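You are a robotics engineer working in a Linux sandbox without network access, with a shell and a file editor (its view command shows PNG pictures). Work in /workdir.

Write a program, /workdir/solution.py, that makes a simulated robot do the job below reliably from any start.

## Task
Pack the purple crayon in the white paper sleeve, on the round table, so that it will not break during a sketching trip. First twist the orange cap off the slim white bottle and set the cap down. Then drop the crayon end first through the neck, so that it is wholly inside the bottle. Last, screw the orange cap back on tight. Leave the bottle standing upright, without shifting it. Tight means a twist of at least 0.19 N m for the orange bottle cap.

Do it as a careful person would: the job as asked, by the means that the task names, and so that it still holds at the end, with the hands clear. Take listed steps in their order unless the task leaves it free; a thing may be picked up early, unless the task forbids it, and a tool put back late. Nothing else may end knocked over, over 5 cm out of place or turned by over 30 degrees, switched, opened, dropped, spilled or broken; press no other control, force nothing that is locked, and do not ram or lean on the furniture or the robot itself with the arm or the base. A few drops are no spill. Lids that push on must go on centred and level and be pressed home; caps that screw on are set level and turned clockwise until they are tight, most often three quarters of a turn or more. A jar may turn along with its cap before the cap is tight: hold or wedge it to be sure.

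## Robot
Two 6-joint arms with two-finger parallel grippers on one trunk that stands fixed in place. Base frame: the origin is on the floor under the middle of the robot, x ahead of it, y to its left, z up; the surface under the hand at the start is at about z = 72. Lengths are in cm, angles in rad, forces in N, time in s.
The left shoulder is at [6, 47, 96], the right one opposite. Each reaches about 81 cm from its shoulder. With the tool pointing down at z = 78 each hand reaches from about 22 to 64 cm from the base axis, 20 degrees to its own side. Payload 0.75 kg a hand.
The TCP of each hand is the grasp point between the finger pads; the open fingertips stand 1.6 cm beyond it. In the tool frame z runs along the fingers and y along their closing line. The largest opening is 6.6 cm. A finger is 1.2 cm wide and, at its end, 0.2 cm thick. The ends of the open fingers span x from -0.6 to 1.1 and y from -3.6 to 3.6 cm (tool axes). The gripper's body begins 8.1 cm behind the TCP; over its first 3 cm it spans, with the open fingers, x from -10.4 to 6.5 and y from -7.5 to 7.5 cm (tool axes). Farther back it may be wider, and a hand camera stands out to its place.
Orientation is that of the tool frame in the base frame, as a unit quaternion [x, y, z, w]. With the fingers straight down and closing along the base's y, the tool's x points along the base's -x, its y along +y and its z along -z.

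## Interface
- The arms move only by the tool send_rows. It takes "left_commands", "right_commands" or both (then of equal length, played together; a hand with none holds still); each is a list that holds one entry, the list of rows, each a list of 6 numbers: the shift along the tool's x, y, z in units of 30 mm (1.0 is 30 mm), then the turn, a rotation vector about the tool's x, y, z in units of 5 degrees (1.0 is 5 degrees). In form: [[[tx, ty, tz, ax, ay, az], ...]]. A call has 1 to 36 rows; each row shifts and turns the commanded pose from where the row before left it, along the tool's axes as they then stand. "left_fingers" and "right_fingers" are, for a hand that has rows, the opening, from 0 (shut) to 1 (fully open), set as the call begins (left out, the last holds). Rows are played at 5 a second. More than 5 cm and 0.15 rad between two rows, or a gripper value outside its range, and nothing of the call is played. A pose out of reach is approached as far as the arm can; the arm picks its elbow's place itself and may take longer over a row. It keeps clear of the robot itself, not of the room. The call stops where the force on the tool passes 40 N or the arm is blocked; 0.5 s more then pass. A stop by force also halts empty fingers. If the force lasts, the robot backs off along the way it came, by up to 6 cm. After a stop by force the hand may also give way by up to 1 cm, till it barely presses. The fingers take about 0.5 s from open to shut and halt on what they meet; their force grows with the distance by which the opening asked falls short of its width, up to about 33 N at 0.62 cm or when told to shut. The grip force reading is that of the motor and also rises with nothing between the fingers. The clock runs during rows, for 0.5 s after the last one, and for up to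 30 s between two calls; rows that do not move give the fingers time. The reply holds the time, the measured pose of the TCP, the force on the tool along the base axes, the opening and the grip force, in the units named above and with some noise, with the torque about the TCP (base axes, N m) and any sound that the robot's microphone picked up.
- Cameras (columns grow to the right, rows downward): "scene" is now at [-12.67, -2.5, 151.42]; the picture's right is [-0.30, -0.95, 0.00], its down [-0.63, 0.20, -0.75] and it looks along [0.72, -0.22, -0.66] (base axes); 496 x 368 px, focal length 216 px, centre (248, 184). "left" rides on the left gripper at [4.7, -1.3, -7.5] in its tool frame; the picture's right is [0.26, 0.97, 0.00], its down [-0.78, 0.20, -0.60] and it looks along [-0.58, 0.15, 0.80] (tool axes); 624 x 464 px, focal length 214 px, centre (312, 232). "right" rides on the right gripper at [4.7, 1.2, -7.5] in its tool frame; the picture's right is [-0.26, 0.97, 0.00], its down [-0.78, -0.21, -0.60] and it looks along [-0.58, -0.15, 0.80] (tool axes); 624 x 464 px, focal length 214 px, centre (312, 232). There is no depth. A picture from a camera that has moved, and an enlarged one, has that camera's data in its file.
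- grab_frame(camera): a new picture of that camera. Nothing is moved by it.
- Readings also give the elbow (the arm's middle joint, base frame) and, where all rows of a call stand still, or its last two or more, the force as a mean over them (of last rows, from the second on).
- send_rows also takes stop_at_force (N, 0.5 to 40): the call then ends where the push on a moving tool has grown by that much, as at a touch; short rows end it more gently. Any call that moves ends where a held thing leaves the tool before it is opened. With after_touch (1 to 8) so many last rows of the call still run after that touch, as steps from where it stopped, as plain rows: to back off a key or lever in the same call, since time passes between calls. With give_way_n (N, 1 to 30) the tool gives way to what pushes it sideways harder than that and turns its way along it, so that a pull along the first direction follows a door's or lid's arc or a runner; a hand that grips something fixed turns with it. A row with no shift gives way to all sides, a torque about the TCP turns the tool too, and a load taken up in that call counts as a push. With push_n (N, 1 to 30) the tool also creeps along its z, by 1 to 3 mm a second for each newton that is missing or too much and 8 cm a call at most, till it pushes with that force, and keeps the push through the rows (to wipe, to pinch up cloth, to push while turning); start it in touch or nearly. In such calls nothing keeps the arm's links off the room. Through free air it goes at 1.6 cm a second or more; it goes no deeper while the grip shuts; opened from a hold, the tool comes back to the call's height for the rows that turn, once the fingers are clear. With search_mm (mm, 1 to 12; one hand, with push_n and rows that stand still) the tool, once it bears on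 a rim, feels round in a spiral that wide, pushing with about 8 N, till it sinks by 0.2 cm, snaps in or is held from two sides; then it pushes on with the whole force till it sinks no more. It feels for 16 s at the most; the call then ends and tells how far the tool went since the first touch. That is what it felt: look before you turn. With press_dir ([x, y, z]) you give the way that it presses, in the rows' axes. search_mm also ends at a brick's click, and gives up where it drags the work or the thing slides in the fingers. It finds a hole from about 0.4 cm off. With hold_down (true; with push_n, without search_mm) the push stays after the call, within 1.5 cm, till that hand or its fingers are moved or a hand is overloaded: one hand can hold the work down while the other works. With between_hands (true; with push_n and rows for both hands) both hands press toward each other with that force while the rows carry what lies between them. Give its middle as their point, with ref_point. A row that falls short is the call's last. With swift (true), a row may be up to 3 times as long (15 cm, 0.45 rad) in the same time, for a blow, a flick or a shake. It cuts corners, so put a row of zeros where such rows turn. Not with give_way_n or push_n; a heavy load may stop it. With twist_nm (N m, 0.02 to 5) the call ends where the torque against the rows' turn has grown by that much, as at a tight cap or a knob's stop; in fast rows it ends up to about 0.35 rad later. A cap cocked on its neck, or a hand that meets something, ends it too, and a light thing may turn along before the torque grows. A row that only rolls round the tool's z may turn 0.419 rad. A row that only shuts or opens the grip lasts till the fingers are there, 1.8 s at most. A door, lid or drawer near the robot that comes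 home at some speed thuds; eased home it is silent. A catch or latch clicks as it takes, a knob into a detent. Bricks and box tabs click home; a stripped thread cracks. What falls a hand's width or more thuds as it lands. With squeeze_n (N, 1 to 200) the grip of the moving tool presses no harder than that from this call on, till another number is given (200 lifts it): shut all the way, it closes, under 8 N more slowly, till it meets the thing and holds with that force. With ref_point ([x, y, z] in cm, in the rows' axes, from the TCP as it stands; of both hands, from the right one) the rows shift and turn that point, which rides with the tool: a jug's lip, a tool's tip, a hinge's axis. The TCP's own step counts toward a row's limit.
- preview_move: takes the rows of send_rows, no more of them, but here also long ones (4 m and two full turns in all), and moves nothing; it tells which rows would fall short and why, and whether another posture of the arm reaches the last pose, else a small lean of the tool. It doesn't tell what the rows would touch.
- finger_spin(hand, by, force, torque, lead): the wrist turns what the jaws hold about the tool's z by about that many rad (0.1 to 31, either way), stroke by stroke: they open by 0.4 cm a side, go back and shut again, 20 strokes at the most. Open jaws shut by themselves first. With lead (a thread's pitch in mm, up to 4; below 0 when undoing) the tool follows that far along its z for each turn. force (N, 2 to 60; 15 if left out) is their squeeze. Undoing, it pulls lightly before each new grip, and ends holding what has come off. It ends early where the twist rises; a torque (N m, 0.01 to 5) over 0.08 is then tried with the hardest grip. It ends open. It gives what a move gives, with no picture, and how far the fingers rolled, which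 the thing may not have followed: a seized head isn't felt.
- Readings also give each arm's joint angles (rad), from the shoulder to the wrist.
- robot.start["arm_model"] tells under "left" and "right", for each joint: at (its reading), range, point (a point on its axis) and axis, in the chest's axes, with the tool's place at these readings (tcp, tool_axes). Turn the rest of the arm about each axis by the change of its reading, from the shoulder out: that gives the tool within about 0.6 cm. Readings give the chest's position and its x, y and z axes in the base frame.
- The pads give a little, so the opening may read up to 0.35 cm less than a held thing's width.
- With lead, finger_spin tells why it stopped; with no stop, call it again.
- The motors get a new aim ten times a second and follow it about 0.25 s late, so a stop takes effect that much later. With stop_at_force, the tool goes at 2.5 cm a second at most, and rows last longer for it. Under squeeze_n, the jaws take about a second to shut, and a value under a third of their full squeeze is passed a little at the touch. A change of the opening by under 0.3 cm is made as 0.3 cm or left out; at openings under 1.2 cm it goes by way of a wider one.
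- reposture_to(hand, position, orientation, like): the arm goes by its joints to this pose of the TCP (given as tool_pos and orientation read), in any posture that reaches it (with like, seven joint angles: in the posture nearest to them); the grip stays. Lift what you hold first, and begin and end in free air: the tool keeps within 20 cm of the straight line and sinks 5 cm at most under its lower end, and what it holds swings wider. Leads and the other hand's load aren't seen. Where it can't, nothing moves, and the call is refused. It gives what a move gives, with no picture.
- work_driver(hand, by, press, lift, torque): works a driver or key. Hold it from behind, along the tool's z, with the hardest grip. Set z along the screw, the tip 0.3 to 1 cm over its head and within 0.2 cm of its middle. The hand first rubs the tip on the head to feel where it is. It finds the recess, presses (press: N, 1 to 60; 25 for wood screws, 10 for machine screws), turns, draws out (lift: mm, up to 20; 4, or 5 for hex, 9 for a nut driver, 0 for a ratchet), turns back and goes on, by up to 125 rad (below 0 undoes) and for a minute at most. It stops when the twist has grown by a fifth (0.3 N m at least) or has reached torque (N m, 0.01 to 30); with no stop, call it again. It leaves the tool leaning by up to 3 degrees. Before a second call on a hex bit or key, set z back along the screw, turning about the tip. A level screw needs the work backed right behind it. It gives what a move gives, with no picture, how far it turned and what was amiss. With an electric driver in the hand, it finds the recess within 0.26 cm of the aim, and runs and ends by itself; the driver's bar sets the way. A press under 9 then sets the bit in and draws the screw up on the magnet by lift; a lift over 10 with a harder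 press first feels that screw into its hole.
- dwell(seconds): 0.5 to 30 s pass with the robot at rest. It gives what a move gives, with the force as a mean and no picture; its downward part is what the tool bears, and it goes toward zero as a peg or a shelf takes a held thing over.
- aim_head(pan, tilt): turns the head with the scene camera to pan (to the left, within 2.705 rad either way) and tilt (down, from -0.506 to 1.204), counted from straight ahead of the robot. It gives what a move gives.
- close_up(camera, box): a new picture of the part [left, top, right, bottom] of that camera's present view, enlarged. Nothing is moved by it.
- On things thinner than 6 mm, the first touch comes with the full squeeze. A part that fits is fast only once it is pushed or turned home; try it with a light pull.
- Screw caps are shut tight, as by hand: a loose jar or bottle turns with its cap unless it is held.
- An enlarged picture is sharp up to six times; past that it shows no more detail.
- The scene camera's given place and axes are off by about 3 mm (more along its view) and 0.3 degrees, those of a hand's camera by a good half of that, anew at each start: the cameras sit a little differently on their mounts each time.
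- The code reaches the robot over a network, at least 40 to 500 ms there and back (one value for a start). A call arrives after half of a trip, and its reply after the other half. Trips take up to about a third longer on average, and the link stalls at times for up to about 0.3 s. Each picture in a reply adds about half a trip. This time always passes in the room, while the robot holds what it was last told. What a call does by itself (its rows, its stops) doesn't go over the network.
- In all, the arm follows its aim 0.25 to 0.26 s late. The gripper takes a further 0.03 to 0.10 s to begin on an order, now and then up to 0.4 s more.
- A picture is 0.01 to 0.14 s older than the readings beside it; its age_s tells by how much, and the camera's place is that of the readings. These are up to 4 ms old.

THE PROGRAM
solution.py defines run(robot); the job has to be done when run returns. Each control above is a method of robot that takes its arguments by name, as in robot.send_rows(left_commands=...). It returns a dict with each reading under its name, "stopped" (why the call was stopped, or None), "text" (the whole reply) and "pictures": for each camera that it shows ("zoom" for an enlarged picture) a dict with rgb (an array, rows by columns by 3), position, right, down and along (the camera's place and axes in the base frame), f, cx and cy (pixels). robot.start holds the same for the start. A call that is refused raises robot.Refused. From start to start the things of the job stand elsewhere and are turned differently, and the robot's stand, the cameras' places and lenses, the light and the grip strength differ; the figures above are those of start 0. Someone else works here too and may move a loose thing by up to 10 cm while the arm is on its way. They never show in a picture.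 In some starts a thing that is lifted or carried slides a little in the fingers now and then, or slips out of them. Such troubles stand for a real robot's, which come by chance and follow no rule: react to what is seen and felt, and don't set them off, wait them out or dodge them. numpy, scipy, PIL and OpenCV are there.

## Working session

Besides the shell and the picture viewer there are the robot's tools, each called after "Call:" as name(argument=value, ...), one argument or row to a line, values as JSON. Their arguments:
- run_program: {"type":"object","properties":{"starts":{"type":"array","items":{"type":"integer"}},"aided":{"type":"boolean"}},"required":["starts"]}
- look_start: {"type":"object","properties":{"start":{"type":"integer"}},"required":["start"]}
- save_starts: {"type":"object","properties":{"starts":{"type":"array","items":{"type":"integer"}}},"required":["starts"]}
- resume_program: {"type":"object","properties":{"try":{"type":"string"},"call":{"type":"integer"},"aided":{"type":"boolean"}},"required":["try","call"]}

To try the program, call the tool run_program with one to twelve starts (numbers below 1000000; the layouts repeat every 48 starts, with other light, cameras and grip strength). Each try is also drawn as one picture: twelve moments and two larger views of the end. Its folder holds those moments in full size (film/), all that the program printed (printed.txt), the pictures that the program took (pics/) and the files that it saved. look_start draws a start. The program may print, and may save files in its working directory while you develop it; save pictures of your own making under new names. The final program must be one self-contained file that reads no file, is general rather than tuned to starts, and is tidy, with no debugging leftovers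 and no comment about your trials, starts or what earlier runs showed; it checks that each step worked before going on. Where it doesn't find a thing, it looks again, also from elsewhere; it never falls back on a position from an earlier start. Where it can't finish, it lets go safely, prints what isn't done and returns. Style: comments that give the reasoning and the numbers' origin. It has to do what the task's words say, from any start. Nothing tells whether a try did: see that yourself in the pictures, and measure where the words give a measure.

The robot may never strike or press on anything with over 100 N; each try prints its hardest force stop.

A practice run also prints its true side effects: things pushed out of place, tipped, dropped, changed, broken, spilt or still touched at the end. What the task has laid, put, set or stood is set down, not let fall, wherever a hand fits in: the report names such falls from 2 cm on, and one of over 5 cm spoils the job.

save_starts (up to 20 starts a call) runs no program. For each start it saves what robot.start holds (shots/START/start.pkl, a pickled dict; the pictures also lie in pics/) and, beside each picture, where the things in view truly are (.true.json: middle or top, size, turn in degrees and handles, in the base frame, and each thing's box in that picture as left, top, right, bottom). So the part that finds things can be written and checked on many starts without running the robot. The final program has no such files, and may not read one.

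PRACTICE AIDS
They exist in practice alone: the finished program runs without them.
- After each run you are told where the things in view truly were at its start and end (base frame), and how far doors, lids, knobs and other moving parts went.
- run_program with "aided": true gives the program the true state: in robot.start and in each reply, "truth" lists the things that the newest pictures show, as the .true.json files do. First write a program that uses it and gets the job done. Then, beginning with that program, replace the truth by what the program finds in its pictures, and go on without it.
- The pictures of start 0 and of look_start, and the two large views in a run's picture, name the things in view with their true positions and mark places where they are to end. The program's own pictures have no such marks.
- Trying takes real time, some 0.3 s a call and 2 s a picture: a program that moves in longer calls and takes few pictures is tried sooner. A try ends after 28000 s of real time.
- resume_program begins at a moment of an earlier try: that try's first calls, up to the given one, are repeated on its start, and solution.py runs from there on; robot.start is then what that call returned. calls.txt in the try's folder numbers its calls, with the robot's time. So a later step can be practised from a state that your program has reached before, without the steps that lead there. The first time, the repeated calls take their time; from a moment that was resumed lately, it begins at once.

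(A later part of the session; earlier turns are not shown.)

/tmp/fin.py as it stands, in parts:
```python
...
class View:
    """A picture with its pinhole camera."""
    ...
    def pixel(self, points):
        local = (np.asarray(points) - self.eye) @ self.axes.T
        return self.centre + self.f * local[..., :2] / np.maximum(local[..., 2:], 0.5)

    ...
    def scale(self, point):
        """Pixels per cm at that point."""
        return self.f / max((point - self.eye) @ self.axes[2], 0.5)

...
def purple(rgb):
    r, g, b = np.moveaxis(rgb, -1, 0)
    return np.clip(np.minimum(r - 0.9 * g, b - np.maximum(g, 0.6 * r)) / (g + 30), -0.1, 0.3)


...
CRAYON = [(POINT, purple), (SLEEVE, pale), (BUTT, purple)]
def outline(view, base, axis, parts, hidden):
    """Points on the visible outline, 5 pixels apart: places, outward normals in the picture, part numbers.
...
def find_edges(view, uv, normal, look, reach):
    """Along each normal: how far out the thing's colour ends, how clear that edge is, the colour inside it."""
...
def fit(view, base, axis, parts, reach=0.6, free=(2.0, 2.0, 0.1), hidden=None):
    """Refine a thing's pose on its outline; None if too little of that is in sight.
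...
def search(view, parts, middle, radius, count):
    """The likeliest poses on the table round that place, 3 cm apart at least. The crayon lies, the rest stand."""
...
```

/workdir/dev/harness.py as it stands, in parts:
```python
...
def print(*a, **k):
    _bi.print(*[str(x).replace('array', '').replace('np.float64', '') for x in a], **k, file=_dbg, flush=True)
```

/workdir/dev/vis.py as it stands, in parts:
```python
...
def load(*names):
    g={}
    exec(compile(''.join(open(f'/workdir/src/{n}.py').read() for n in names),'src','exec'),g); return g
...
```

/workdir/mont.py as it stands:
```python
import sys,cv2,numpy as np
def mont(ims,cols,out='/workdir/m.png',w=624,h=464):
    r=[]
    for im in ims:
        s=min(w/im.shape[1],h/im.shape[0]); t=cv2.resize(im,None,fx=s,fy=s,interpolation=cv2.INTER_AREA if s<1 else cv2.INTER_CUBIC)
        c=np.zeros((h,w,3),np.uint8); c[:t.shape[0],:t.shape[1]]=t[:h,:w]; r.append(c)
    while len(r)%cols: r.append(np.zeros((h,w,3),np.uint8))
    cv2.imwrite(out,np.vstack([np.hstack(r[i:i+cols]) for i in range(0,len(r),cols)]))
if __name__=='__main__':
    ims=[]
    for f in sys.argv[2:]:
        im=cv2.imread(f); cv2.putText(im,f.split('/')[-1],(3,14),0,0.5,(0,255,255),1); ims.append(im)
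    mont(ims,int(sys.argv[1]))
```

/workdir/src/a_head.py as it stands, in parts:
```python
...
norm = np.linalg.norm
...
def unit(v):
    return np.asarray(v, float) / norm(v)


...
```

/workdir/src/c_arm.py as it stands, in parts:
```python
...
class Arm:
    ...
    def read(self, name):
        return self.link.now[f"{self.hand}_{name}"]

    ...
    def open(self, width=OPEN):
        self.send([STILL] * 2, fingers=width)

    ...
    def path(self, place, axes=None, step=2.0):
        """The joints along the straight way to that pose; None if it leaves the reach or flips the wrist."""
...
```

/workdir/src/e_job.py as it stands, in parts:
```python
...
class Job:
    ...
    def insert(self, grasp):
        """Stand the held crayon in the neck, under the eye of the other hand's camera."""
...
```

View /workdir/m.png

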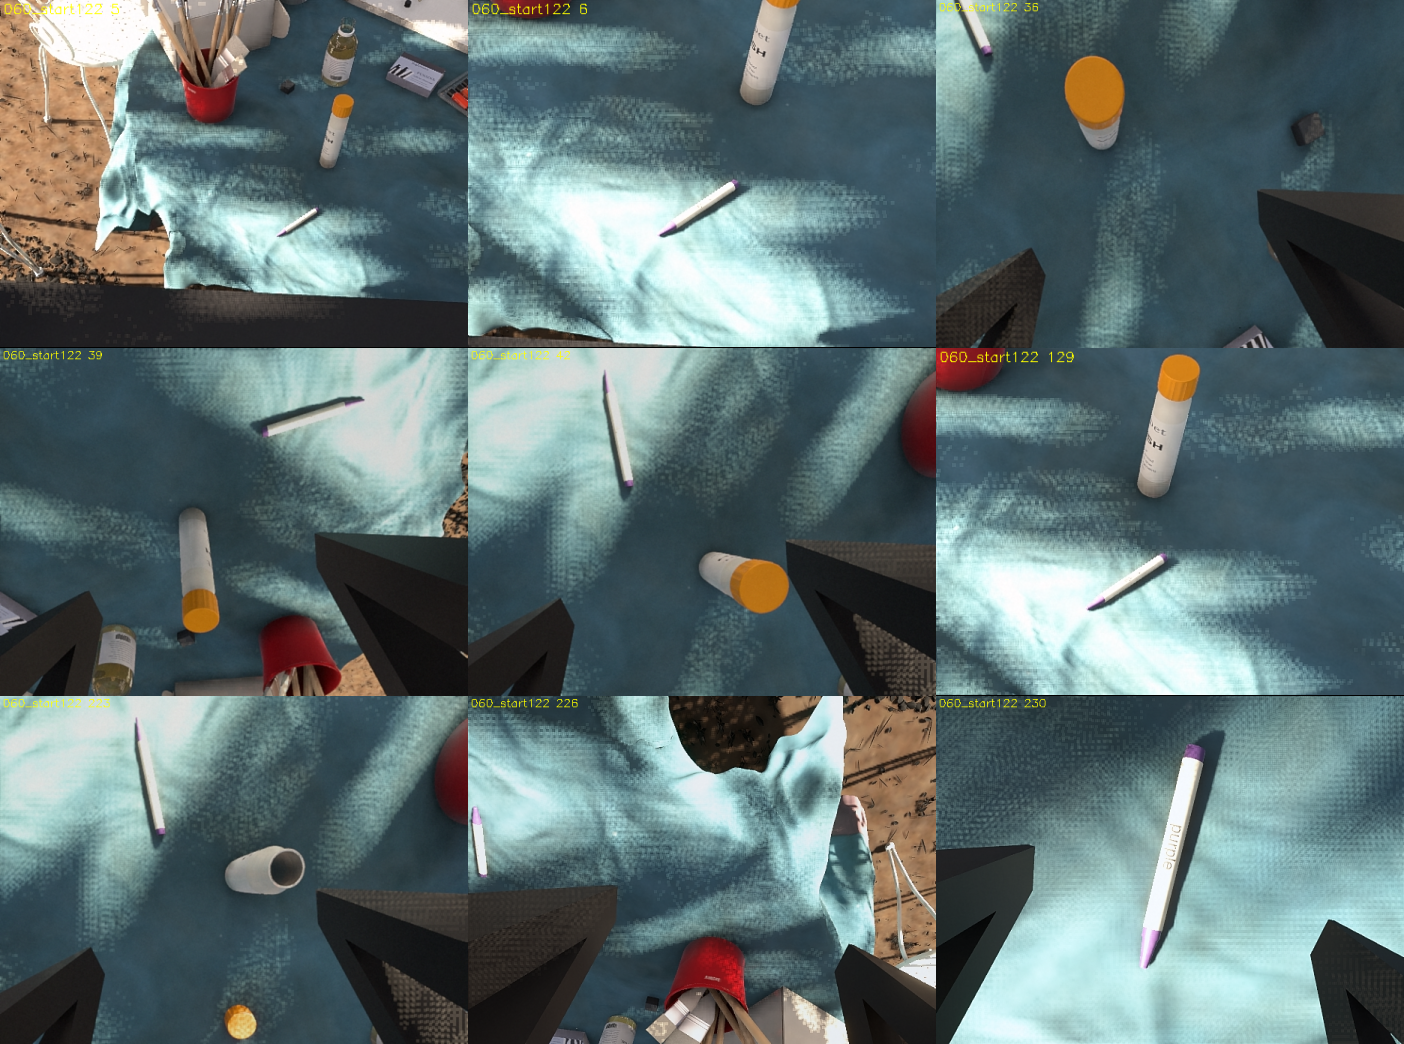

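```bash
cd /workdir && cat > dev/an72.py <<'EOF'
import glob,re,ast,numpy as np
for f in sorted(glob.glob('runs/0[3-9]*/dbg.txt')):
    L=open(f).read().split('\n')
    truths=[(i,[x for x in ast.literal_eval(l.split('truth ')[1]) if x[0]=='crayon']) for i,l in enumerate(L) if l.startswith('   truth [')]
    truths=[(i,t[0]) for i,t in truths if t]
    for i,l in enumerate(L):
        m=re.match(r'    locate 3 \(\(\[([^\]]*)\]\), \(\[([^\]]*)\]',l)
        if m and truths:
            b=np.array(m[1].split(','),float); s=np.array(m[2].split(','),float)
            ok=s.mean()>=0.55 and s[0]>=0.35
            d=min(abs(np.linalg.norm(b[:2]-np.array(t[1][:2]))-4.6) for j,t in truths if t[1][2]<73) if any(t[1][2]<73 for j,t in truths) else -1
            if (not ok or d>1.2) and '060_start122' not in f: print(f[5:-8],i,b,s,'mean %.2f'%s.mean(),'OK' if ok else 'rej','miss %.1f'%d)
EOF
python dev/an72.py; ls dev; ls shots | wc -l
```

```text
031_start23 169 [38.46  1.85 72.59] [0.   1.   0.79] mean 0.60 rej miss 0.2
033_start28 79 [ 32.95 -14.65  72.38] [0.5 1.  0. ] mean 0.50 rej miss 0.6
033_start29 77 [ 32.04 -10.84  72.48] [0.43 1.   0.  ] mean 0.48 rej miss 0.8
035_start27 3 [51.39 10.27 72.42] [0.6 1.  1. ] mean 0.87 OK miss 4.5
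035_start27 20 [50.93 10.33 72.23] [0.94 1.   0.93] mean 0.96 OK miss 4.3
037_start53 73 [55.37 12.03 72.46] [0.   0.99 1.  ] mean 0.66 rej miss 0.3
040_start123 3 [51.2   9.39 72.42] [1.   1.   0.86] mean 0.95 OK miss 2.3
040_start123 20 [51.29  9.55 72.48] [1. 1. 1.] mean 1.00 OK miss 2.5
040_start61 3 [43.79  4.4  72.42] [0.89 1.   0.8 ] mean 0.90 OK miss 1.2
040_start61 20 [43.8   4.77 72.33] [1.   1.   0.93] mean 0.98 OK miss 1.4
040_start61 22 [43.88  4.63 72.38] [1.   1.   0.89] mean 0.96 OK miss 1.2
042_start48 84 [40.06 -4.33 72.44] [0.   1.   0.94] mean 0.65 rej miss 0.1
044_start13 124 [48.94 -1.68 72.39] [0.   0.94 1.  ] mean 0.65 rej miss 0.1
045_start97 91 [42.16 -9.18 72.42] [0.3 1.  0.8] mean 0.70 rej miss 0.3
045_start97 96 [ 44.76 -16.45  72.42] [0.33 1.   0.8 ] mean 0.71 rej miss 1.1
045_start97 97 [ 44.76 -16.46  72.42] [0.27 1.   0.8 ] mean 0.69 rej miss 1.1
045_start97 98 [ 44.76 -16.45  72.42] [0.27 1.   0.8 ] mean 0.69 rej miss 1.1
045_start97 99 [74.37  4.73 72.42] [0.62 0.48 0.4 ] mean 0.50 rej miss 22.9
056_start145 12 [73.91  4.93 72.42] [0.56 0.37 0.5 ] mean 0.48 rej miss 22.6
056_start145 13 [73.93  4.93 72.42] [0.5  0.32 0.6 ] mean 0.47 rej miss 22.6
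056_start145 14 [64.08 13.02 72.42] [0.44 0.54 0.75] mean 0.58 OK miss 23.2
056_start145 29 [73.05  4.83 72.42] [0.7  0.47 0.4 ] mean 0.52 rej miss 21.9
056_start145 30 [63.94  5.37 72.42] [0.44 0.35 0.67] mean 0.49 rej miss 16.4
056_start145 31 [63.2   5.5  72.42] [0.62 0.34 0.67] mean 0.54 rej miss 16.1
056_start145 32 [64.04 13.05 72.42] [0.44 0.54 0.67] mean 0.55 rej miss 23.2
056_start145 33 [ 57.78 -51.17  72.42] [0.   0.22 0.62] mean 0.28 rej miss 34.4
056_start145 34 [ 74.87 -43.22  72.42] [0.   0.26 0.83] mean 0.36 rej miss 33.1
056_start145 35 [ 74.86 -43.23  72.42] [0.   0.34 0.8 ] mean 0.38 rej miss 33.1
056_start145 36 [63.33  5.55 72.42] [0.5  0.37 0.5 ] mean 0.46 rej miss 16.2
056_start145 37 [63.58 12.88 72.42] [0.38 0.55 0.5 ] mean 0.48 rej miss 22.9
056_start145 38 [72.73  4.93 72.42] [0.4  0.33 0.8 ] mean 0.51 rej miss 21.7
056_start145 39 [72.78  4.94 72.42] [0.5  0.36 0.5 ] mean 0.45 rej miss 21.8
056_start145 40 [64.29 13.08 72.42] [0.62 0.52 0.67] mean 0.60 OK miss 23.4
056_start145 55 [64.95  4.87 72.42] [0.33 0.5  0.8 ] mean 0.54 rej miss 16.5
056_start145 56 [73.91  5.01 72.42] [0.44 0.38 0.75] mean 0.52 rej miss 22.7
056_start145 57 [63.88  5.42 72.42] [0.56 0.37 0.71] mean 0.55 rej miss 16.4
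056_start145 58 [71.6  14.81 72.42] [0.7  0.5  0.67] mean 0.62 OK miss 28.4
056_start145 73 [73.41  4.84 72.42] [0.6  0.45 0.25] mean 0.43 rej miss 22.2
056_start145 74 [73.89  5.05 72.42] [0.5  0.39 0.8 ] mean 0.56 OK miss 22.7
056_start145 89 [64.26  5.22 72.42] [0.38 0.23 0.8 ] mean 0.47 rej miss 16.4
056_start145 90 [74.39  4.94 72.42] [0.62 0.33 0.5 ] mean 0.48 rej miss 23.0
056_start145 91 [63.91  5.37 72.42] [0.38 0.37 0.8 ] mean 0.52 rej miss 16.3
056_start145 92 [63.87 12.93 72.42] [0.44 0.56 0.62] mean 0.54 rej miss 23.1
056_start145 93 [ 60.76 -49.31  72.42] [0.5  0.2  0.43] mean 0.38 rej miss 33.0
056_start145 94 [ 74.85 -43.21  72.42] [0.   0.26 0.86] mean 0.37 rej miss 33.1
056_start145 95 [ 74.89 -43.23  72.42] [0.   0.32 0.71] mean 0.34 rej miss 33.1
056_start145 96 [63.24  5.53 72.42] [0.67 0.37 0.43] mean 0.49 rej miss 16.1
056_start145 97 [73.   14.98 72.42] [0.64 0.42 0.75] mean 0.60 OK miss 29.4
059_start108 71 [48.09 -6.84 72.52] [0.   1.   0.67] mean 0.56 rej miss 0.5
059_start108 76 [ 49.61 -14.69  72.42] [0.27 1.   0.57] mean 0.61 rej miss 1.6
060_start115 73 [48.45  1.1  72.47] [0.   0.82 0.77] mean 0.53 rej miss 0.2
060_start123 3 [51.23  9.35 72.42] [0.56 1.   0.83] mean 0.80 OK miss 9.0
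060_start123 20 [51.07  9.57 72.56] [0.86 0.99 0.86] mean 0.90 OK miss 9.2
allsurveys.pkl
an1.py
an10.py
an11.py
an12.py
an13.py
an14.py
an15.py
an16.py
an17.py
an18.py
an19.py
an2.py
an20.py
an21.py
an22.py
an23.py
an24.py
an25.py
an26.py
an3.py
an30.py
an31.py
an32.py
an33.py
an34.py
an4.py
an40.py
an41.py
an42.py
an43.py
an44.py
an5.py
an50.py
an51.py
an52.py
an53.py
an54.py
an55.py
an56.py
an57.py
an58.py
an59.py
an6.py
an60.py
an61.py
an62.py
an63.py
an7.py
an70.py
an71.py
an72.py
an8.py
an9.py
base.py
blind.py
body.py
brief.sh
cal.pkl
drawin.py
e1.py
e10.py
e11.py
e12.py
e13.py
e14.py
e15.py
e2.py
e3.py
e4.py
e5.py
e6.py
e7.py
e8.py
e9.py
edges.py
expo.py
full.py
harness.py
kin.py
kinsim.py
layouts.pkl
rerun.py
rim.py
show.py
slip.py
sum.sh
surveys.pkl
vis.py
weak.py
174
```

```bash
cd /workdir && cat dev/vis.py | head -40; cat dev/edges.py | head -40; cat dev/rerun.py | head -40
```

```text
import sys,pickle,numpy as np,cv2
sys.path.insert(0,'/workdir')
from mont import mont
np.set_printoptions(suppress=True,precision=3,linewidth=200)
def load(*names):
    g={}
    exec(compile(''.join(open(f'/workdir/src/{n}.py').read() for n in names),'src','exec'),g); return g
def draw(view,r,txt=''):
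    im=np.ascontiguousarray(view.rgb[:,:,::-1].astype(np.uint8))
    if r is not None:
        uv,n,off,w,good=r.dbg[:5]
        for u,nn,o,ww,g in zip(uv,n,off,w,good):
            cv2.circle(im,tuple(((u+(nn*o if g else 0))*16).astype(int)),16,(0,255,0) if g else (0,0,255),-1,cv2.LINE_AA,4)
    cv2.putText(im,txt,(3,14),0,0.5,(0,255,255),1)
    return im
def pics(run):
    return [(tag,c,p,r) for name,tag,k,r in pickle.load(open(f'/workdir/runs/{run}/log.pkl','rb')) for c,p in r.get('pictures',{}).items()]

class R0:
    Refused=RuntimeError
def replay(run,g):
    log=pickle.load(open(f'/workdir/runs/{run}/log.pkl','rb'))
    rb=R0(); rb.start=log[0][3]; link=g['Link'](rb); arms={h:g['Arm'](link,h) for h in ('left','right')}
    def it():
        for i,(name,_,k,r) in enumerate(log[1:],1):
            link.now.update({a:c for a,c in r.items() if c is not None})
            yield i,name,k,r
    return link,arms,{t['name']:t for t in rb.start.get('truth',[])},it()
import pickle,sys,numpy as np
np.set_printoptions(linewidth=220,suppress=True)
for run in sys.argv[1:]:
  for n in pickle.load(open(f'/workdir/runs/{run}/notes.pkl','rb')):
    if n[1]!='edge': continue
    i,_,h,q0,qp,q1,side,lead,q,learn,le=n
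    f=lambda a:(a*1000).round().astype(int)
    print(i,h[0],'want',f(q1-q0),'short',f(q1-q),'edge',f(q1+lead-q),side)
"""Run the present source against a logged try (replies come back in order)."""
import sys; sys.path.insert(0,'/workdir/dev')
from vis import *
class End(BaseException): pass
class Fake:
    class Refused(Exception): pass
    def __init__(s,run):
        s.all=pickle.load(open(f'/workdir/runs/{run}/log.pkl','rb')); s.start=s.all[0][3]; s.log=s.all[:1]; s.notes=[]
    def __getattr__(s,name):
        def g(**k):
            if len(s.log)>=len(s.all): raise End('log ends')
            e=s.all[len(s.log)]
            if e[0]!=name:
                if name=='reposture_to': raise s.Refused('x')
                raise End(f'diverges at {len(s.log)}: {name} vs {e[0]}')
            if name=='reposture_to' and np.abs(np.subtract(k['like'],e[2]['like'])).max()>0.08: raise s.Refused('y')
            s.log.append(e); return e[3]
        return g
def program(quiet=True):
    src=''.join(open(f'/workdir/src/{n}.py').read() for n in 'a_head b_vision c_arm d_room e_job'.split())
    h=open('/workdir/dev/harness.py').read(); h=h[:h.index('import builtins')]
    g={}; exec(compile(src+h,'src','exec'),g)
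    if quiet: g['print']=lambda *a,**k: None
    return g
def rerun(run,g):
    rb=Fake(run)
    try: g['run'](rb)
    except End as e: return str(e), rb
    return 'finished', rb
```

```bash
cd /workdir && cat > dev/an73.py <<'EOF'
import sys; sys.path.insert(0,'/workdir/dev')
from vis import *
g=load('a_head','b_vision'); globals().update({k:v for k,v in g.items() if k[0]!='_'})
log=pickle.load(open('runs/060_start122/log.pkl','rb'))
view=View(log[6][3]['pictures']['zoom'])
seen=fit(view,np.array([39.17,-14.04,72.42]),unit([np.cos(np.radians(130)),np.sin(np.radians(130)),0]),CRAYON,0.4,(1.5,0.01,0.1))
print(seen[:3])
place,normal,part=outline(view,seen.base,seen.axis,CRAYON,None); uv=view.pixel(place)
K=10; c=uv[part==0].mean(0).astype(int); o=c-[35,28]
im=cv2.resize(view.rgb[o[1]:o[1]+56,o[0]:o[0]+70,::-1].astype(np.uint8),None,fx=K,fy=K,interpolation=cv2.INTER_NEAREST)
pu=cv2.resize(np.uint8((purple(view.rgb)[o[1]:o[1]+56,o[0]:o[0]+70]+0.1)*630),None,fx=K,fy=K,interpolation=cv2.INTER_NEAREST)
m=part==0
off,con,col=find_edges(view,uv[m],normal[m],purple,3)
print(off,con,col.round())
for u,n,f in zip(uv[m],normal[m],off):
    cv2.circle(im,tuple(((u-o+.5)*K).astype(int)),3,(0,255,0),-1); cv2.circle(im,tuple(((u+n*f-o+.5)*K).astype(int)),3,(0,0,255),-1)
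cv2.imwrite('m.png',np.hstack([im,cv2.cvtColor(pu,cv2.COLOR_GRAY2BGR)]))
EOF
python dev/an73.py
```

```text
(array([ 39.172, -14.051,  72.42 ]), array([-0.637,  0.771,  0.017]), array([0.182, 1.   , 0.8  ]))
[-0.504  3.292 -2.512 -2.014  2.115 -1.616 -3.42  -4.518 -5.319 -5.176 -4.648  0.418] [0.341 0.392 0.289 0.212 0.177 0.092 0.138 0.236 0.235 0.193 0.11  0.172] [[128.  95. 136.]
 [ 87.  65.  99.]
 [228. 188. 230.]
 [248. 220. 249.]
 [169. 147. 177.]
 [202. 186. 207.]
 [ 99.  90. 114.]
 [100.  80. 113.]
 [187. 149. 193.]
 [238. 195. 240.]
 [248. 216. 249.]
 [240. 202. 240.]]
```

View /workdir/m.png

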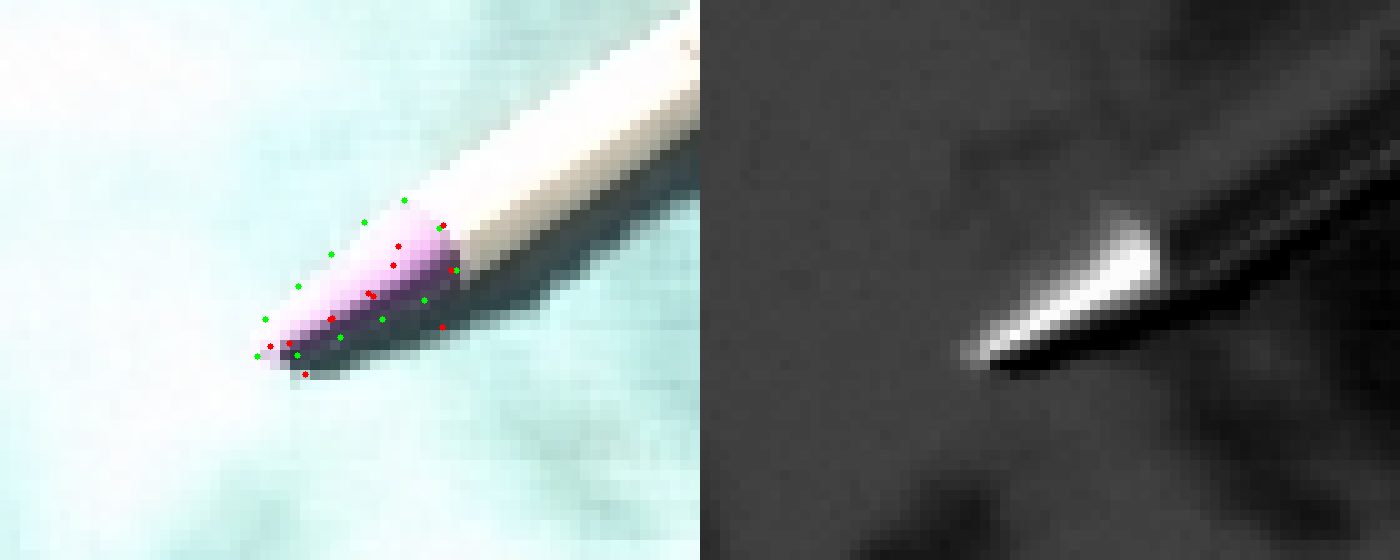

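```bash
cd /workdir && nproc && cat > dev/an74.py <<'EOF'
import sys,glob; sys.path.insert(0,'/workdir/dev')
from vis import *
from multiprocessing import Pool
g=load('a_head','b_vision'); globals().update({k:v for k,v in g.items() if k[0]!='_'})
cv2.setNumThreads(1)
def one(f):
    out=[]; log=pickle.load(open(f,'rb')); cr=None; k0=0
    for i,(n,_,k,r) in enumerate(log):
        if n!='close_up' or k['camera']!='scene': continue
        k0+=1
        if k0>3 and k0%3: continue
        view=View(r['pictures']['zoom'])
        cr=next((t for t in r.get('truth',[]) if t['name']=='crayon'),None)
        for base,axis in search(view,CRAYON,np.array([46.,0,72]),45,4):
            s=fit(view,base,axis,CRAYON,0.4,(1.5,0.01,0.1))
            if s is None: continue
            mid=s.base+4.6*s.axis
            d=99 if cr is None else norm(mid[:2]-cr['centre'][:2])
            flip=cr is not None and s.axis[:2]@[np.cos(np.radians(cr['yaw'])),np.sin(np.radians(cr['yaw']))]<0
            out.append((f[5:-8],i,view.scale(mid),mid,s.share,d,flip,cr and cr['centre'][2]))
    return out
if __name__=='__main__':
    with Pool() as p: R=sum(p.map(one,sorted(glob.glob('runs/0[3-9]*/log.pkl')),1),[])
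    pickle.dump(R,open('dev/cands.pkl','wb')); print(len(R))
EOF
time OMP_NUM_THREADS=1 timeout 560 python dev/an74.py
```

```text
2
2178
real	0m58.478s
user	1m43.114s
sys	0m8.769s
```

```bash
cd /workdir && cat > dev/an75.py <<'EOF'
import pickle,numpy as np,cv2
np.set_printoptions(suppress=True,precision=2,linewidth=200)
R=pickle.load(open('dev/cands.pkl','rb'))
T=[r for r in R if r[5]<2 and r[7]<73]; F=[r for r in R if r[5]>=7 and '145' not in r[0]]
print(len(T),len(F), 'flips',sum(r[6] for r in T))
rules={'old':lambda s:s.mean()>=.55 and s[0]>=.35,'sl.7':lambda s:s[1]>=.7,'sl.7+end':lambda s:s[1]>=.7 and max(s[0],s[2])>=.35,'sl.8':lambda s:s[1]>=.8,'sl.6+end':lambda s:s[1]>=.6 and max(s[0],s[2])>=.35}
for n,f in rules.items(): print(n,'true rejected',sum(not f(r[4]) for r in T),'false accepted',sum(f(r[4]) for r in F))
print('true, low'); [print(r[0],r[1],round(r[2],1),r[4],round(r[5],1),r[6]) for r in T if r[4][1]<.8 or max(r[4][::2])<.5]
print('false, high'); [print(r[0],r[1],round(r[2],1),r[3],r[4],round(r[5],1)) for r in F if r[4][1]>=.55 or rules['old'](r[4])]
EOF
python dev/an75.py
```

```text
1068 773 flips 478
old true rejected 401 false accepted 64
sl.7 true rejected 60 false accepted 11
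sl.7+end true rejected 118 false accepted 10
sl.8 true rejected 69 false accepted 5
sl.6+end true rejected 112 false accepted 29
true, low
030_start4 4 5.9 [0.2  1.   0.33] 1.0 True
031_start17 4 15.5 [0.17 0.71 0.  ] 0.4 False
031_start17 37 15.6 [1.  0.5 0. ] 0.1 False
031_start17 82 15.6 [1.  0.5 0. ] 0.1 False
031_start19 6 5.8 [0.   0.88 0.33] 1.9 True
031_start23 6 6.1 [0.25 1.   0.33] 1.0 True
031_start23 247 14.9 [0.33 0.17 0.  ] 0.5 False
031_start25 4 12.0 [0.3 1.  0. ] 1.7 True
031_start25 6 6.0 [0.4  1.   0.33] 1.7 True
031_start25 26 12.0 [0.42 1.   0.  ] 1.9 True
031_start25 59 12.0 [0.3 1.  0.4] 1.8 True
031_start25 59 11.9 [0.4  0.06 0.  ] 1.7 False
031_start26 25 12.4 [0.3 1.  0. ] 0.5 True
031_start26 57 12.3 [0.25 1.   0.4 ] 0.7 True
031_start26 103 12.3 [0.2 1.  0.4] 0.9 True
033_start27 56 12.7 [0.8 0.  0. ] 1.1 False
033_start27 102 12.7 [0.7 0.  0. ] 1.0 False
033_start27 105 12.7 [0.8 0.  0. ] 1.1 False
033_start27 123 12.7 [0.7 0.  0. ] 1.0 False
033_start27 123 12.8 [0.6 0.  0. ] 0.7 False
033_start28 4 15.7 [0.4 1.  0. ] 1.5 True
033_start28 37 15.7 [0.38 1.   0.  ] 1.4 True
033_start28 90 15.7 [0.43 1.   0.  ] 1.5 True
033_start28 93 15.7 [0.38 1.   0.  ] 1.4 True
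033_start28 103 15.2 [0.47 1.   0.33] 1.5 True
033_start28 128 15.2 [0.25 1.   0.43] 1.5 True
033_start28 132 15.2 [0.23 0.93 0.17] 1.1 True
033_start29 5 14.3 [0.25 1.   0.  ] 0.4 True
033_start29 39 14.1 [0.33 1.   0.  ] 1.0 True
033_start29 90 14.1 [0.42 1.   0.  ] 0.4 True
033_start29 93 14.1 [0.42 1.   0.  ] 0.4 True
033_start33 105 13.6 [0.   1.   0.43] 1.2 True
033_start49 38 13.0 [0.3  0.97 0.4 ] 1.5 True
033_start54 25 14.9 [0.43 0.98 0.29] 1.4 True
035_start29 5 14.2 [0.29 1.   0.  ] 0.4 True
035_start29 38 14.1 [0.33 1.   0.  ] 0.6 True
035_start29 85 14.1 [0.21 1.   0.  ] 1.0 True
035_start29 88 14.1 [0.33 1.   0.  ] 0.4 True
037_start28 4 15.7 [0.47 1.   0.  ] 1.5 True
037_start28 37 15.7 [0.25 1.   0.  ] 1.3 True
037_start28 82 15.7 [0.25 1.   0.  ] 1.2 True
037_start28 85 15.7 [0.33 1.   0.  ] 1.3 True
037_start53 115 11.4 [0.64 0.04 0.5 ] 0.9 False
037_start53 118 11.4 [0.64 0.   0.17] 0.7 False
037_start53 127 11.5 [0.   0.94 0.4 ] 1.2 True
037_start55 4 12.7 [0.6  0.05 0.  ] 1.5 False
037_start55 57 12.9 [0.67 0.06 0.  ] 1.4 False
037_start55 103 12.9 [0.64 0.06 0.  ] 1.4 False
037_start55 106 12.7 [0.5  0.03 0.  ] 1.6 False
037_start59 4 16.0 [0.   1.   0.29] 1.2 True
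037_start59 85 16.1 [0.   0.95 0.43] 1.0 True
038_start53 65 12.2 [0.18 0.47 1.  ] 0.7 False
038_start53 65 12.2 [0.75 0.35 0.5 ] 0.3 True
039_start54 4 14.9 [0.31 0.98 0.43] 1.5 True
039_start54 9 14.8 [0.43 0.88 0.43] 0.6 True
039_start54 38 14.8 [0.38 0.98 0.33] 1.3 True
039_start61 3 5.7 [0.   1.   0.33] 1.4 True
039_start61 61 13.0 [0.8  0.28 0.  ] 0.9 False
040_start123 28 11.0 [0.   0.71 0.83] 1.0 True
040_start123 28 11.0 [0.67 0.2  0.  ] 0.4 False
040_start61 60 13.0 [0.9  0.29 0.  ] 0.7 False
041_start11 37 16.3 [0.   0.91 0.17] 0.9 True
041_start11 88 16.2 [0.   0.91 0.29] 0.8 True
041_start28 4 15.7 [0.17 1.   0.  ] 1.2 True
041_start28 37 15.7 [0.29 1.   0.  ] 1.5 True
041_start28 82 15.7 [0.38 1.   0.  ] 1.5 True
041_start28 85 15.7 [0.17 1.   0.  ] 1.4 True
041_start28 111 15.6 [0.17 1.   0.  ] 1.4 True
041_start9 3 6.4 [0.83 0.   0.  ] 0.7 False
041_start9 120 15.8 [0.46 0.96 0.  ] 0.5 True
042_start48 4 15.2 [0.   0.93 0.33] 0.5 True
042_start48 57 15.4 [0.42 1.   0.43] 1.0 True
042_start48 106 15.4 [0.36 0.97 0.33] 1.0 True
042_start48 134 14.8 [0.   0.67 0.17] 0.7 True
042_start48 134 14.8 [0.8  0.59 0.  ] 0.6 False
042_start48 134 14.8 [0.3  0.22 0.  ] 0.5 False
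042_start48 142 14.8 [0.36 0.91 0.17] 0.9 True
042_start52 4 6.1 [0.4  1.   0.33] 1.2 True
043_start17 4 15.8 [0.08 0.36 0.  ] 1.4 False
043_start17 114 15.6 [0.82 0.5  0.  ] 0.1 False
043_start17 117 15.6 [0.36 0.98 0.29] 0.5 True
043_start17 120 6.6 [0.29 1.   0.  ] 1.2 True
043_start17 132 15.6 [1.  0.5 0. ] 0.1 False
043_start17 150 15.6 [1.  0.5 0. ] 0.2 False
043_start17 168 15.7 [0.4 0.  0. ] 2.0 False
044_start17 4 15.8 [0.17 0.78 0.  ] 0.3 False
044_start17 98 15.6 [0.91 0.5  0.  ] 0.1 False
044_start17 101 15.6 [0.75 0.75 0.  ] 0.1 False
044_start17 101 15.6 [0.08 0.43 0.  ] 1.5 False
044_start17 101 15.5 [0.38 0.17 0.  ] 1.0 False
045_start100 5 6.1 [0.17 0.95 0.33] 1.8 True
045_start102 4 12.8 [0.25 1.   0.25] 1.1 True
045_start102 5 5.7 [0.17 1.   0.  ] 1.1 True
045_start102 25 13.0 [0.25 1.   0.33] 1.0 True
045_start102 57 12.9 [0.1  0.97 0.2 ] 1.1 True
045_start102 110 12.9 [0.31 1.   0.  ] 1.1 True
045_start103 57 13.5 [0.36 0.95 0.25] 0.2 True
045_start103 102 13.5 [0.36 0.92 0.25] 0.4 True
045_start103 105 13.5 [0.4  0.9  0.25] 0.2 True
045_start96 4 14.3 [0.6  0.67 0.  ] 0.7 False
045_start96 5 6.2 [0.4  1.   0.33] 1.2 True
045_start96 25 14.2 [0.4 0.  0. ] 0.8 False
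045_start96 25 14.2 [0.91 0.5  0.  ] 0.6 False
045_start96 57 14.2 [0.   0.91 0.  ] 0.4 False
045_start96 105 14.3 [0.   0.96 0.4 ] 0.9 True
045_start96 108 14.2 [0.   0.94 0.4 ] 1.0 True
045_start97 5 12.5 [0.4  0.94 0.4 ] 0.9 True
045_start97 38 12.5 [0.4  0.09 0.  ] 1.1 False
045_start97 86 12.5 [0.44 0.06 0.  ] 1.4 False
045_start97 89 12.5 [0.36 0.94 0.2 ] 1.0 True
045_start97 89 12.6 [0.25 0.1  0.  ] 0.9 False
046_start63 3 6.1 [0.4  1.   0.33] 0.9 True
046_start63 5 6.1 [0.2 1.  0. ] 1.4 True
046_start97 38 12.5 [0.3  0.12 0.  ] 1.0 False
046_start97 89 12.5 [0.33 0.06 0.  ] 1.0 False
058_start117 79 11.2 [1.   0.68 0.25] 0.9 False
058_start60 3 5.8 [0.4  0.76 0.67] 0.9 False
058_start60 3 5.8 [0.5  0.76 0.5 ] 1.0 True
058_start60 4 12.9 [0.3  0.78 0.5 ] 1.0 False
058_start60 4 12.9 [0.69 0.68 0.4 ] 1.2 True
058_start60 53 13.2 [0.5  0.49 0.83] 0.9 False
058_start60 53 13.3 [0.38 0.5  0.57] 2.0 True
058_start60 53 13.2 [0.25 0.14 0.  ] 1.3 False
058_start60 100 13.2 [0.5  0.47 1.  ] 0.9 False
058_start60 100 13.2 [0.5 0.  0. ] 1.6 False
058_start60 103 13.2 [0.4  0.49 1.  ] 0.9 False
058_start60 103 13.2 [0.64 0.   0.  ] 1.1 False
058_start60 106 13.2 [0.6  0.54 1.  ] 0.9 False
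058_start60 106 13.3 [0.33 0.47 0.67] 2.0 True
058_start60 106 13.2 [0.45 0.   0.  ] 1.3 False
059_start106 3 5.9 [0.2 1.  0. ] 1.1 True
059_start107 3 6.1 [0.   1.   0.33] 1.9 True
059_start108 4 14.9 [0.17 0.84 0.33] 1.5 True
059_start108 37 14.8 [0.25 0.83 0.33] 1.6 True
059_start108 105 15.0 [0.21 1.   0.33] 1.8 True
059_start109 4 12.8 [0.4 1.  0.2] 0.9 True
059_start111 5 6.0 [0.4  1.   0.33] 1.0 True
059_start111 86 14.7 [0.   0.11 0.  ] 1.1 False
059_start111 89 14.7 [0.6  0.05 0.  ] 1.3 False
059_start113 37 15.6 [0.92 0.4  0.  ] 0.8 False
059_start113 82 15.8 [0.   0.75 0.43] 1.3 True
059_start113 82 15.7 [0.73 0.   0.  ] 1.1 False
059_start113 85 15.8 [0.   1.   0.17] 1.2 True
059_start113 88 15.8 [0.   0.8  0.43] 1.3 True
059_start113 88 15.6 [0.82 0.67 0.  ] 0.7 False
060_start108 3 5.6 [0.33 0.65 0.5 ] 0.6 True
060_start108 4 14.9 [0.4  0.88 0.43] 1.6 True
060_start108 5 5.6 [0.33 0.67 1.  ] 0.4 True
060_start108 37 15.0 [0.25 0.88 0.33] 1.7 True
060_start116 102 13.0 [0.22 0.83 0.  ] 1.4 True
060_start116 108 13.0 [0.4  0.78 0.  ] 0.9 True
060_start119 109 12.7 [0.25 1.   0.  ] 1.1 True
060_start120 121 13.7 [0.4 1.  0. ] 1.6 True
060_start120 124 13.7 [0.3 1.  0. ] 1.5 True
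060_start121 26 12.7 [0.42 1.   0.  ] 0.9 True
060_start121 112 12.8 [0.27 1.   0.33] 1.4 True
060_start121 112 12.7 [0.56 0.03 0.  ] 0.6 False
060_start122 4 12.1 [0.38 0.97 0.  ] 0.7 True
060_start122 8 6.1 [0.4  0.89 0.  ] 0.4 False
060_start122 14 11.9 [0.25 1.   0.33] 0.9 True
060_start122 31 12.0 [0.33 1.   0.  ] 0.4 True
060_start122 55 6.1 [0.   0.89 0.  ] 0.6 False
060_start122 61 11.9 [0.22 1.   0.33] 0.8 True
060_start122 82 11.9 [0.22 1.   0.  ] 0.4 True
060_start122 85 12.0 [0.33 1.   0.25] 0.8 True
060_start122 88 12.0 [0.33 1.   0.43] 0.9 True
060_start122 91 11.9 [0.25 1.   0.2 ] 0.9 True
060_start122 107 12.0 [0.38 1.   0.25] 0.9 True
060_start122 129 12.0 [0.33 1.   0.33] 0.9 True
060_start122 177 12.0 [0.25 1.   0.25] 0.9 True
060_start122 180 12.0 [0.38 1.   0.43] 0.9 True
060_start122 183 12.0 [0.33 1.   0.2 ] 0.9 True
060_start122 186 12.0 [0.33 1.   0.33] 0.8 True
060_start122 202 11.9 [0.33 1.   0.4 ] 0.9 True
060_start122 205 6.1 [0.25 0.88 0.  ] 0.6 False
060_start122 211 12.0 [0.25 1.   0.4 ] 0.8 True
false, high
030_start16 7 5.4 [62.67  3.85 72.43] [0.5  0.5  0.67] 22.3
030_start4 7 4.9 [66.43  0.57 72.41] [0.67 0.5  0.5 ] 26.1
031_start10 3 4.8 [66.13  0.8  72.38] [0.75 0.55 1.  ] 16.7
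031_start10 6 4.8 [66.55  0.76 72.39] [1.   0.55 1.  ] 17.1
031_start10 6 4.7 [67.83  0.64 72.4 ] [0.8 0.5 1. ] 18.4
033_start27 3 4.8 [65.4   8.99 72.42] [0.67 0.5  1.  ] 13.4
033_start27 6 4.8 [65.53  8.92 72.43] [0.67 0.45 1.  ] 13.5
033_start31 3 5.3 [65.05  8.34 72.44] [0.75 0.4  0.67] 34.4
033_start31 3 5.3 [64.4   8.44 72.42] [0.8  0.45 0.5 ] 33.8
033_start31 6 5.2 [65.19  8.38 72.43] [0.75 0.45 0.5 ] 34.6
033_start33 3 5.0 [65.51  8.   72.42] [0.67 0.55 1.  ] 25.0
033_start33 3 4.9 [65.35 17.24 72.43] [0.5  0.64 0.5 ] 26.1
033_start33 6 5.0 [65.46  8.01 72.43] [0.67 0.45 1.  ] 25.0
033_start33 6 5.0 [65.74  7.91 72.4 ] [0.75 0.5  0.5 ] 25.3
035_start27 3 4.8 [65.39  9.   72.42] [0.67 0.55 1.  ] 13.4
035_start27 5 4.8 [65.59  9.03 72.43] [0.67 0.5  0.67] 13.6
036_start1 4 4.6 [ 72.02 -40.95  72.42] [0.75 0.53 0.67] 34.2
036_start75 5 5.0 [65.85 18.13 72.4 ] [0.33 0.58 0.5 ] 18.5
036_start75 85 10.2 [66.32  8.75 72.47] [0.8  0.55 0.4 ] 19.7
037_start31 3 5.2 [65.32  8.34 72.44] [0.5  0.5  0.75] 34.7
037_start31 5 5.3 [65.11  8.34 72.44] [0.5  0.46 1.  ] 34.5
037_start53 149 10.9 [ 74.33 -40.75  72.36] [0.57 0.56 0.  ] 53.4
037_start57 5 4.5 [ 74.29 -36.79  72.42] [0.5  0.21 1.  ] 61.4
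038_start53 3 5.4 [ 73.99 -37.13  72.44] [0.5  0.29 1.  ] 51.9
038_start53 5 5.4 [ 74.06 -36.96  72.46] [0.4 0.4 1. ] 51.8
039_start61 5 4.9 [68.28  5.05 72.42] [0.67 0.5  1.  ] 19.6
039_start61 61 11.4 [68.52  4.8  72.31] [0.7 0.6 0. ] 19.5
039_start61 213 11.4 [68.75  4.82 72.29] [0.6 0.6 0. ] 31.0
040_start61 103 11.3 [69.94  4.77 72.43] [0.   0.6  0.33] 20.8
040_start61 106 11.3 [68.84  4.83 72.43] [0.   0.6  0.71] 19.7
041_start1 4 4.6 [ 72.03 -41.01  72.44] [0.75 0.31 0.67] 34.3
041_start1 6 4.6 [ 72.29 -41.02  72.47] [0.   0.67 1.  ] 34.4
041_start5 86 4.9 [ 68.   -39.67  72.42] [0.2  0.56 1.  ] 51.7
042_start52 4 5.3 [66.03  0.95 72.44] [0.5 0.5 1. ] 25.6
043_start17 102 5.1 [ 72.36 -41.32  72.45] [0.5  0.21 1.  ] 52.8
044_start13 3 4.9 [69.41  4.9  72.44] [0.75 0.5  0.67] 20.7
045_start100 5 5.2 [64.83  1.76 72.35] [0.75 0.5  0.5 ] 24.3
045_start101 3 4.9 [65.13  8.55 72.34] [1.  0.5 0.5] 15.7
045_start101 5 4.8 [70.67 17.01 72.44] [0.6  0.54 1.  ] 22.9
045_start102 3 5.2 [67.78  8.98 72.43] [0.5  0.5  0.67] 18.6
045_start102 5 5.2 [67.62  9.   72.42] [0.5  0.46 1.  ] 18.5
045_start104 3 5.2 [66.18  9.08 72.42] [0.5  0.42 1.  ] 21.9
045_start96 3 5.3 [ 68.21 -44.13  72.44] [0.   0.67 0.33] 54.0
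045_start96 3 5.3 [ 68.93 -43.2   72.43] [0.6 0.6 0. ] 53.6
045_start96 5 5.3 [ 68.65 -43.4   72.51] [0.6  0.62 0.  ] 53.6
045_start97 4 4.9 [69.59  4.85 72.43] [0.33 0.56 1.  ] 24.0
045_start99 56 12.8 [68.54  4.69 72.43] [0.62 0.63 0.67] 19.6
045_start99 225 12.7 [68.64  4.69 72.36] [0.89 0.52 1.  ] 25.2
047_start69 3 4.9 [64.49  8.46 72.43] [0.67 0.5  1.  ] 15.3
047_start69 3 4.9 [63.74  8.49 72.31] [1.  0.5 0.5] 14.9
047_start69 5 4.9 [64.34  8.5  72.42] [0.67 0.5  1.  ] 15.2
047_start69 5 4.8 [64.82 17.82 72.41] [0.5 0.6 0.5] 23.9
058_start117 5 4.6 [ 70.5  -39.23  72.44] [0.25 0.62 1.  ] 37.3
058_start60 5 5.6 [63.65  8.75 72.33] [0.75 0.45 0.5 ] 18.3
059_start106 3 5.4 [66.71  1.49 72.45] [0.5 0.5 1. ] 17.2
059_start107 3 5.1 [65.22  7.8  72.43] [0.67 0.5  1.  ] 23.8
059_start109 3 4.8 [69.89  4.73 72.38] [1.  0.5 0.5] 21.2
059_start109 3 4.8 [69.68  4.71 72.43] [0.75 0.5  0.5 ] 20.9
059_start109 5 4.8 [70.26  4.74 72.42] [0.5  0.55 0.67] 21.5
059_start109 5 4.8 [69.68  4.75 72.41] [0.75 0.45 0.5 ] 21.0
059_start110 5 15.3 [35.8  -7.44 72.51] [0.5 1.  0. ] 7.3
059_start112 3 5.4 [62.9   5.27 72.45] [0.5  0.46 1.  ] 22.5
059_start112 5 5.4 [62.09  5.31 72.4 ] [0.75 0.45 0.67] 21.7
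059_start112 5 5.4 [63.29  5.37 72.42] [0.75 0.5  0.67] 22.9
059_start113 3 5.4 [62.67  3.99 72.36] [0.75 0.5  0.5 ] 31.4
059_start113 88 13.3 [63.09  4.   72.5 ] [0.33 0.83 0.6 ] 31.8
059_start113 130 13.3 [62.81  4.   72.37] [0.56 0.93 0.  ] 23.4
059_start113 137 13.9 [55.72  5.44 72.48] [0.56 0.6  0.  ] 19.6
059_start113 137 13.3 [62.9   3.98 72.45] [0.55 0.93 0.67] 23.4
059_start113 143 13.3 [62.49  4.   72.44] [0.5  0.93 0.5 ] 23.1
060_start114 3 5.2 [69.26  5.11 72.45] [0.5 0.5 1. ] 19.1
060_start114 5 5.2 [69.28  5.14 72.45] [0.5 0.5 1. ] 19.1
060_start115 3 4.9 [71.11  4.87 72.44] [0.67 0.44 1.  ] 25.9
060_start115 3 4.9 [70.03  4.93 72.39] [0.6  0.56 0.  ] 24.8
060_start115 5 4.9 [70.37  4.87 72.4 ] [0.4 0.5 1. ] 25.2
060_start116 5 4.7 [70.67  4.81 72.38] [0.5  0.5  0.67] 36.1
060_start116 57 11.1 [70.31  4.74 72.49] [0.44 0.67 0.  ] 35.7
060_start116 57 11.1 [70.72  4.76 72.41] [0.   0.64 0.4 ] 36.1
060_start116 102 11.1 [70.3   4.74 72.49] [0.62 0.73 0.  ] 35.7
060_start116 102 11.1 [70.58  4.75 72.42] [0.   0.69 0.57] 35.9
060_start116 105 11.1 [70.29  4.74 72.48] [0.62 0.7  0.  ] 35.7
060_start116 105 11.1 [70.64  4.76 72.4 ] [0.   0.69 0.57] 36.0
060_start116 108 11.1 [69.9   4.72 72.41] [0.6 0.7 0. ] 35.3
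060_start116 108 11.1 [70.66  4.75 72.4 ] [0.   0.6  0.67] 36.0
060_start116 154 11.1 [69.47  4.72 72.4 ] [0.56 0.69 0.  ] 26.1
060_start116 154 11.0 [70.75  4.76 72.41] [0.   0.64 0.6 ] 27.1
060_start116 161 11.1 [70.07  4.72 72.44] [0.67 0.7  0.  ] 26.6
060_start116 161 11.1 [70.68  4.76 72.41] [0.   0.64 0.6 ] 27.1
060_start116 167 11.1 [70.32  4.74 72.49] [0.62 0.73 0.  ] 26.8
060_start118 3 5.3 [68.3   8.34 72.49] [0.67 0.5  0.5 ] 26.2
060_start118 3 5.4 [66.13 17.82 72.44] [0.6  0.58 0.5 ] 29.2
060_start118 5 5.3 [66.06  8.41 72.45] [0.5  0.58 0.67] 24.2
060_start118 5 5.4 [65.73 17.72 72.39] [0.75 0.5  0.5 ] 28.8
060_start121 3 5.3 [61.27  5.43 72.39] [0.75 0.5  1.  ] 19.6
060_start121 3 5.4 [60.7   5.52 72.36] [0.8 0.5 0.5] 19.1
060_start121 5 5.4 [61.08  5.4  72.4 ] [0.75 0.45 0.75] 19.4
060_start121 5 5.4 [60.85  5.49 72.39] [1.  0.5 0.5] 19.3
060_start122 189 5.8 [ 76.79 -40.08  72.48] [0.   0.73 0.  ] 49.8
```

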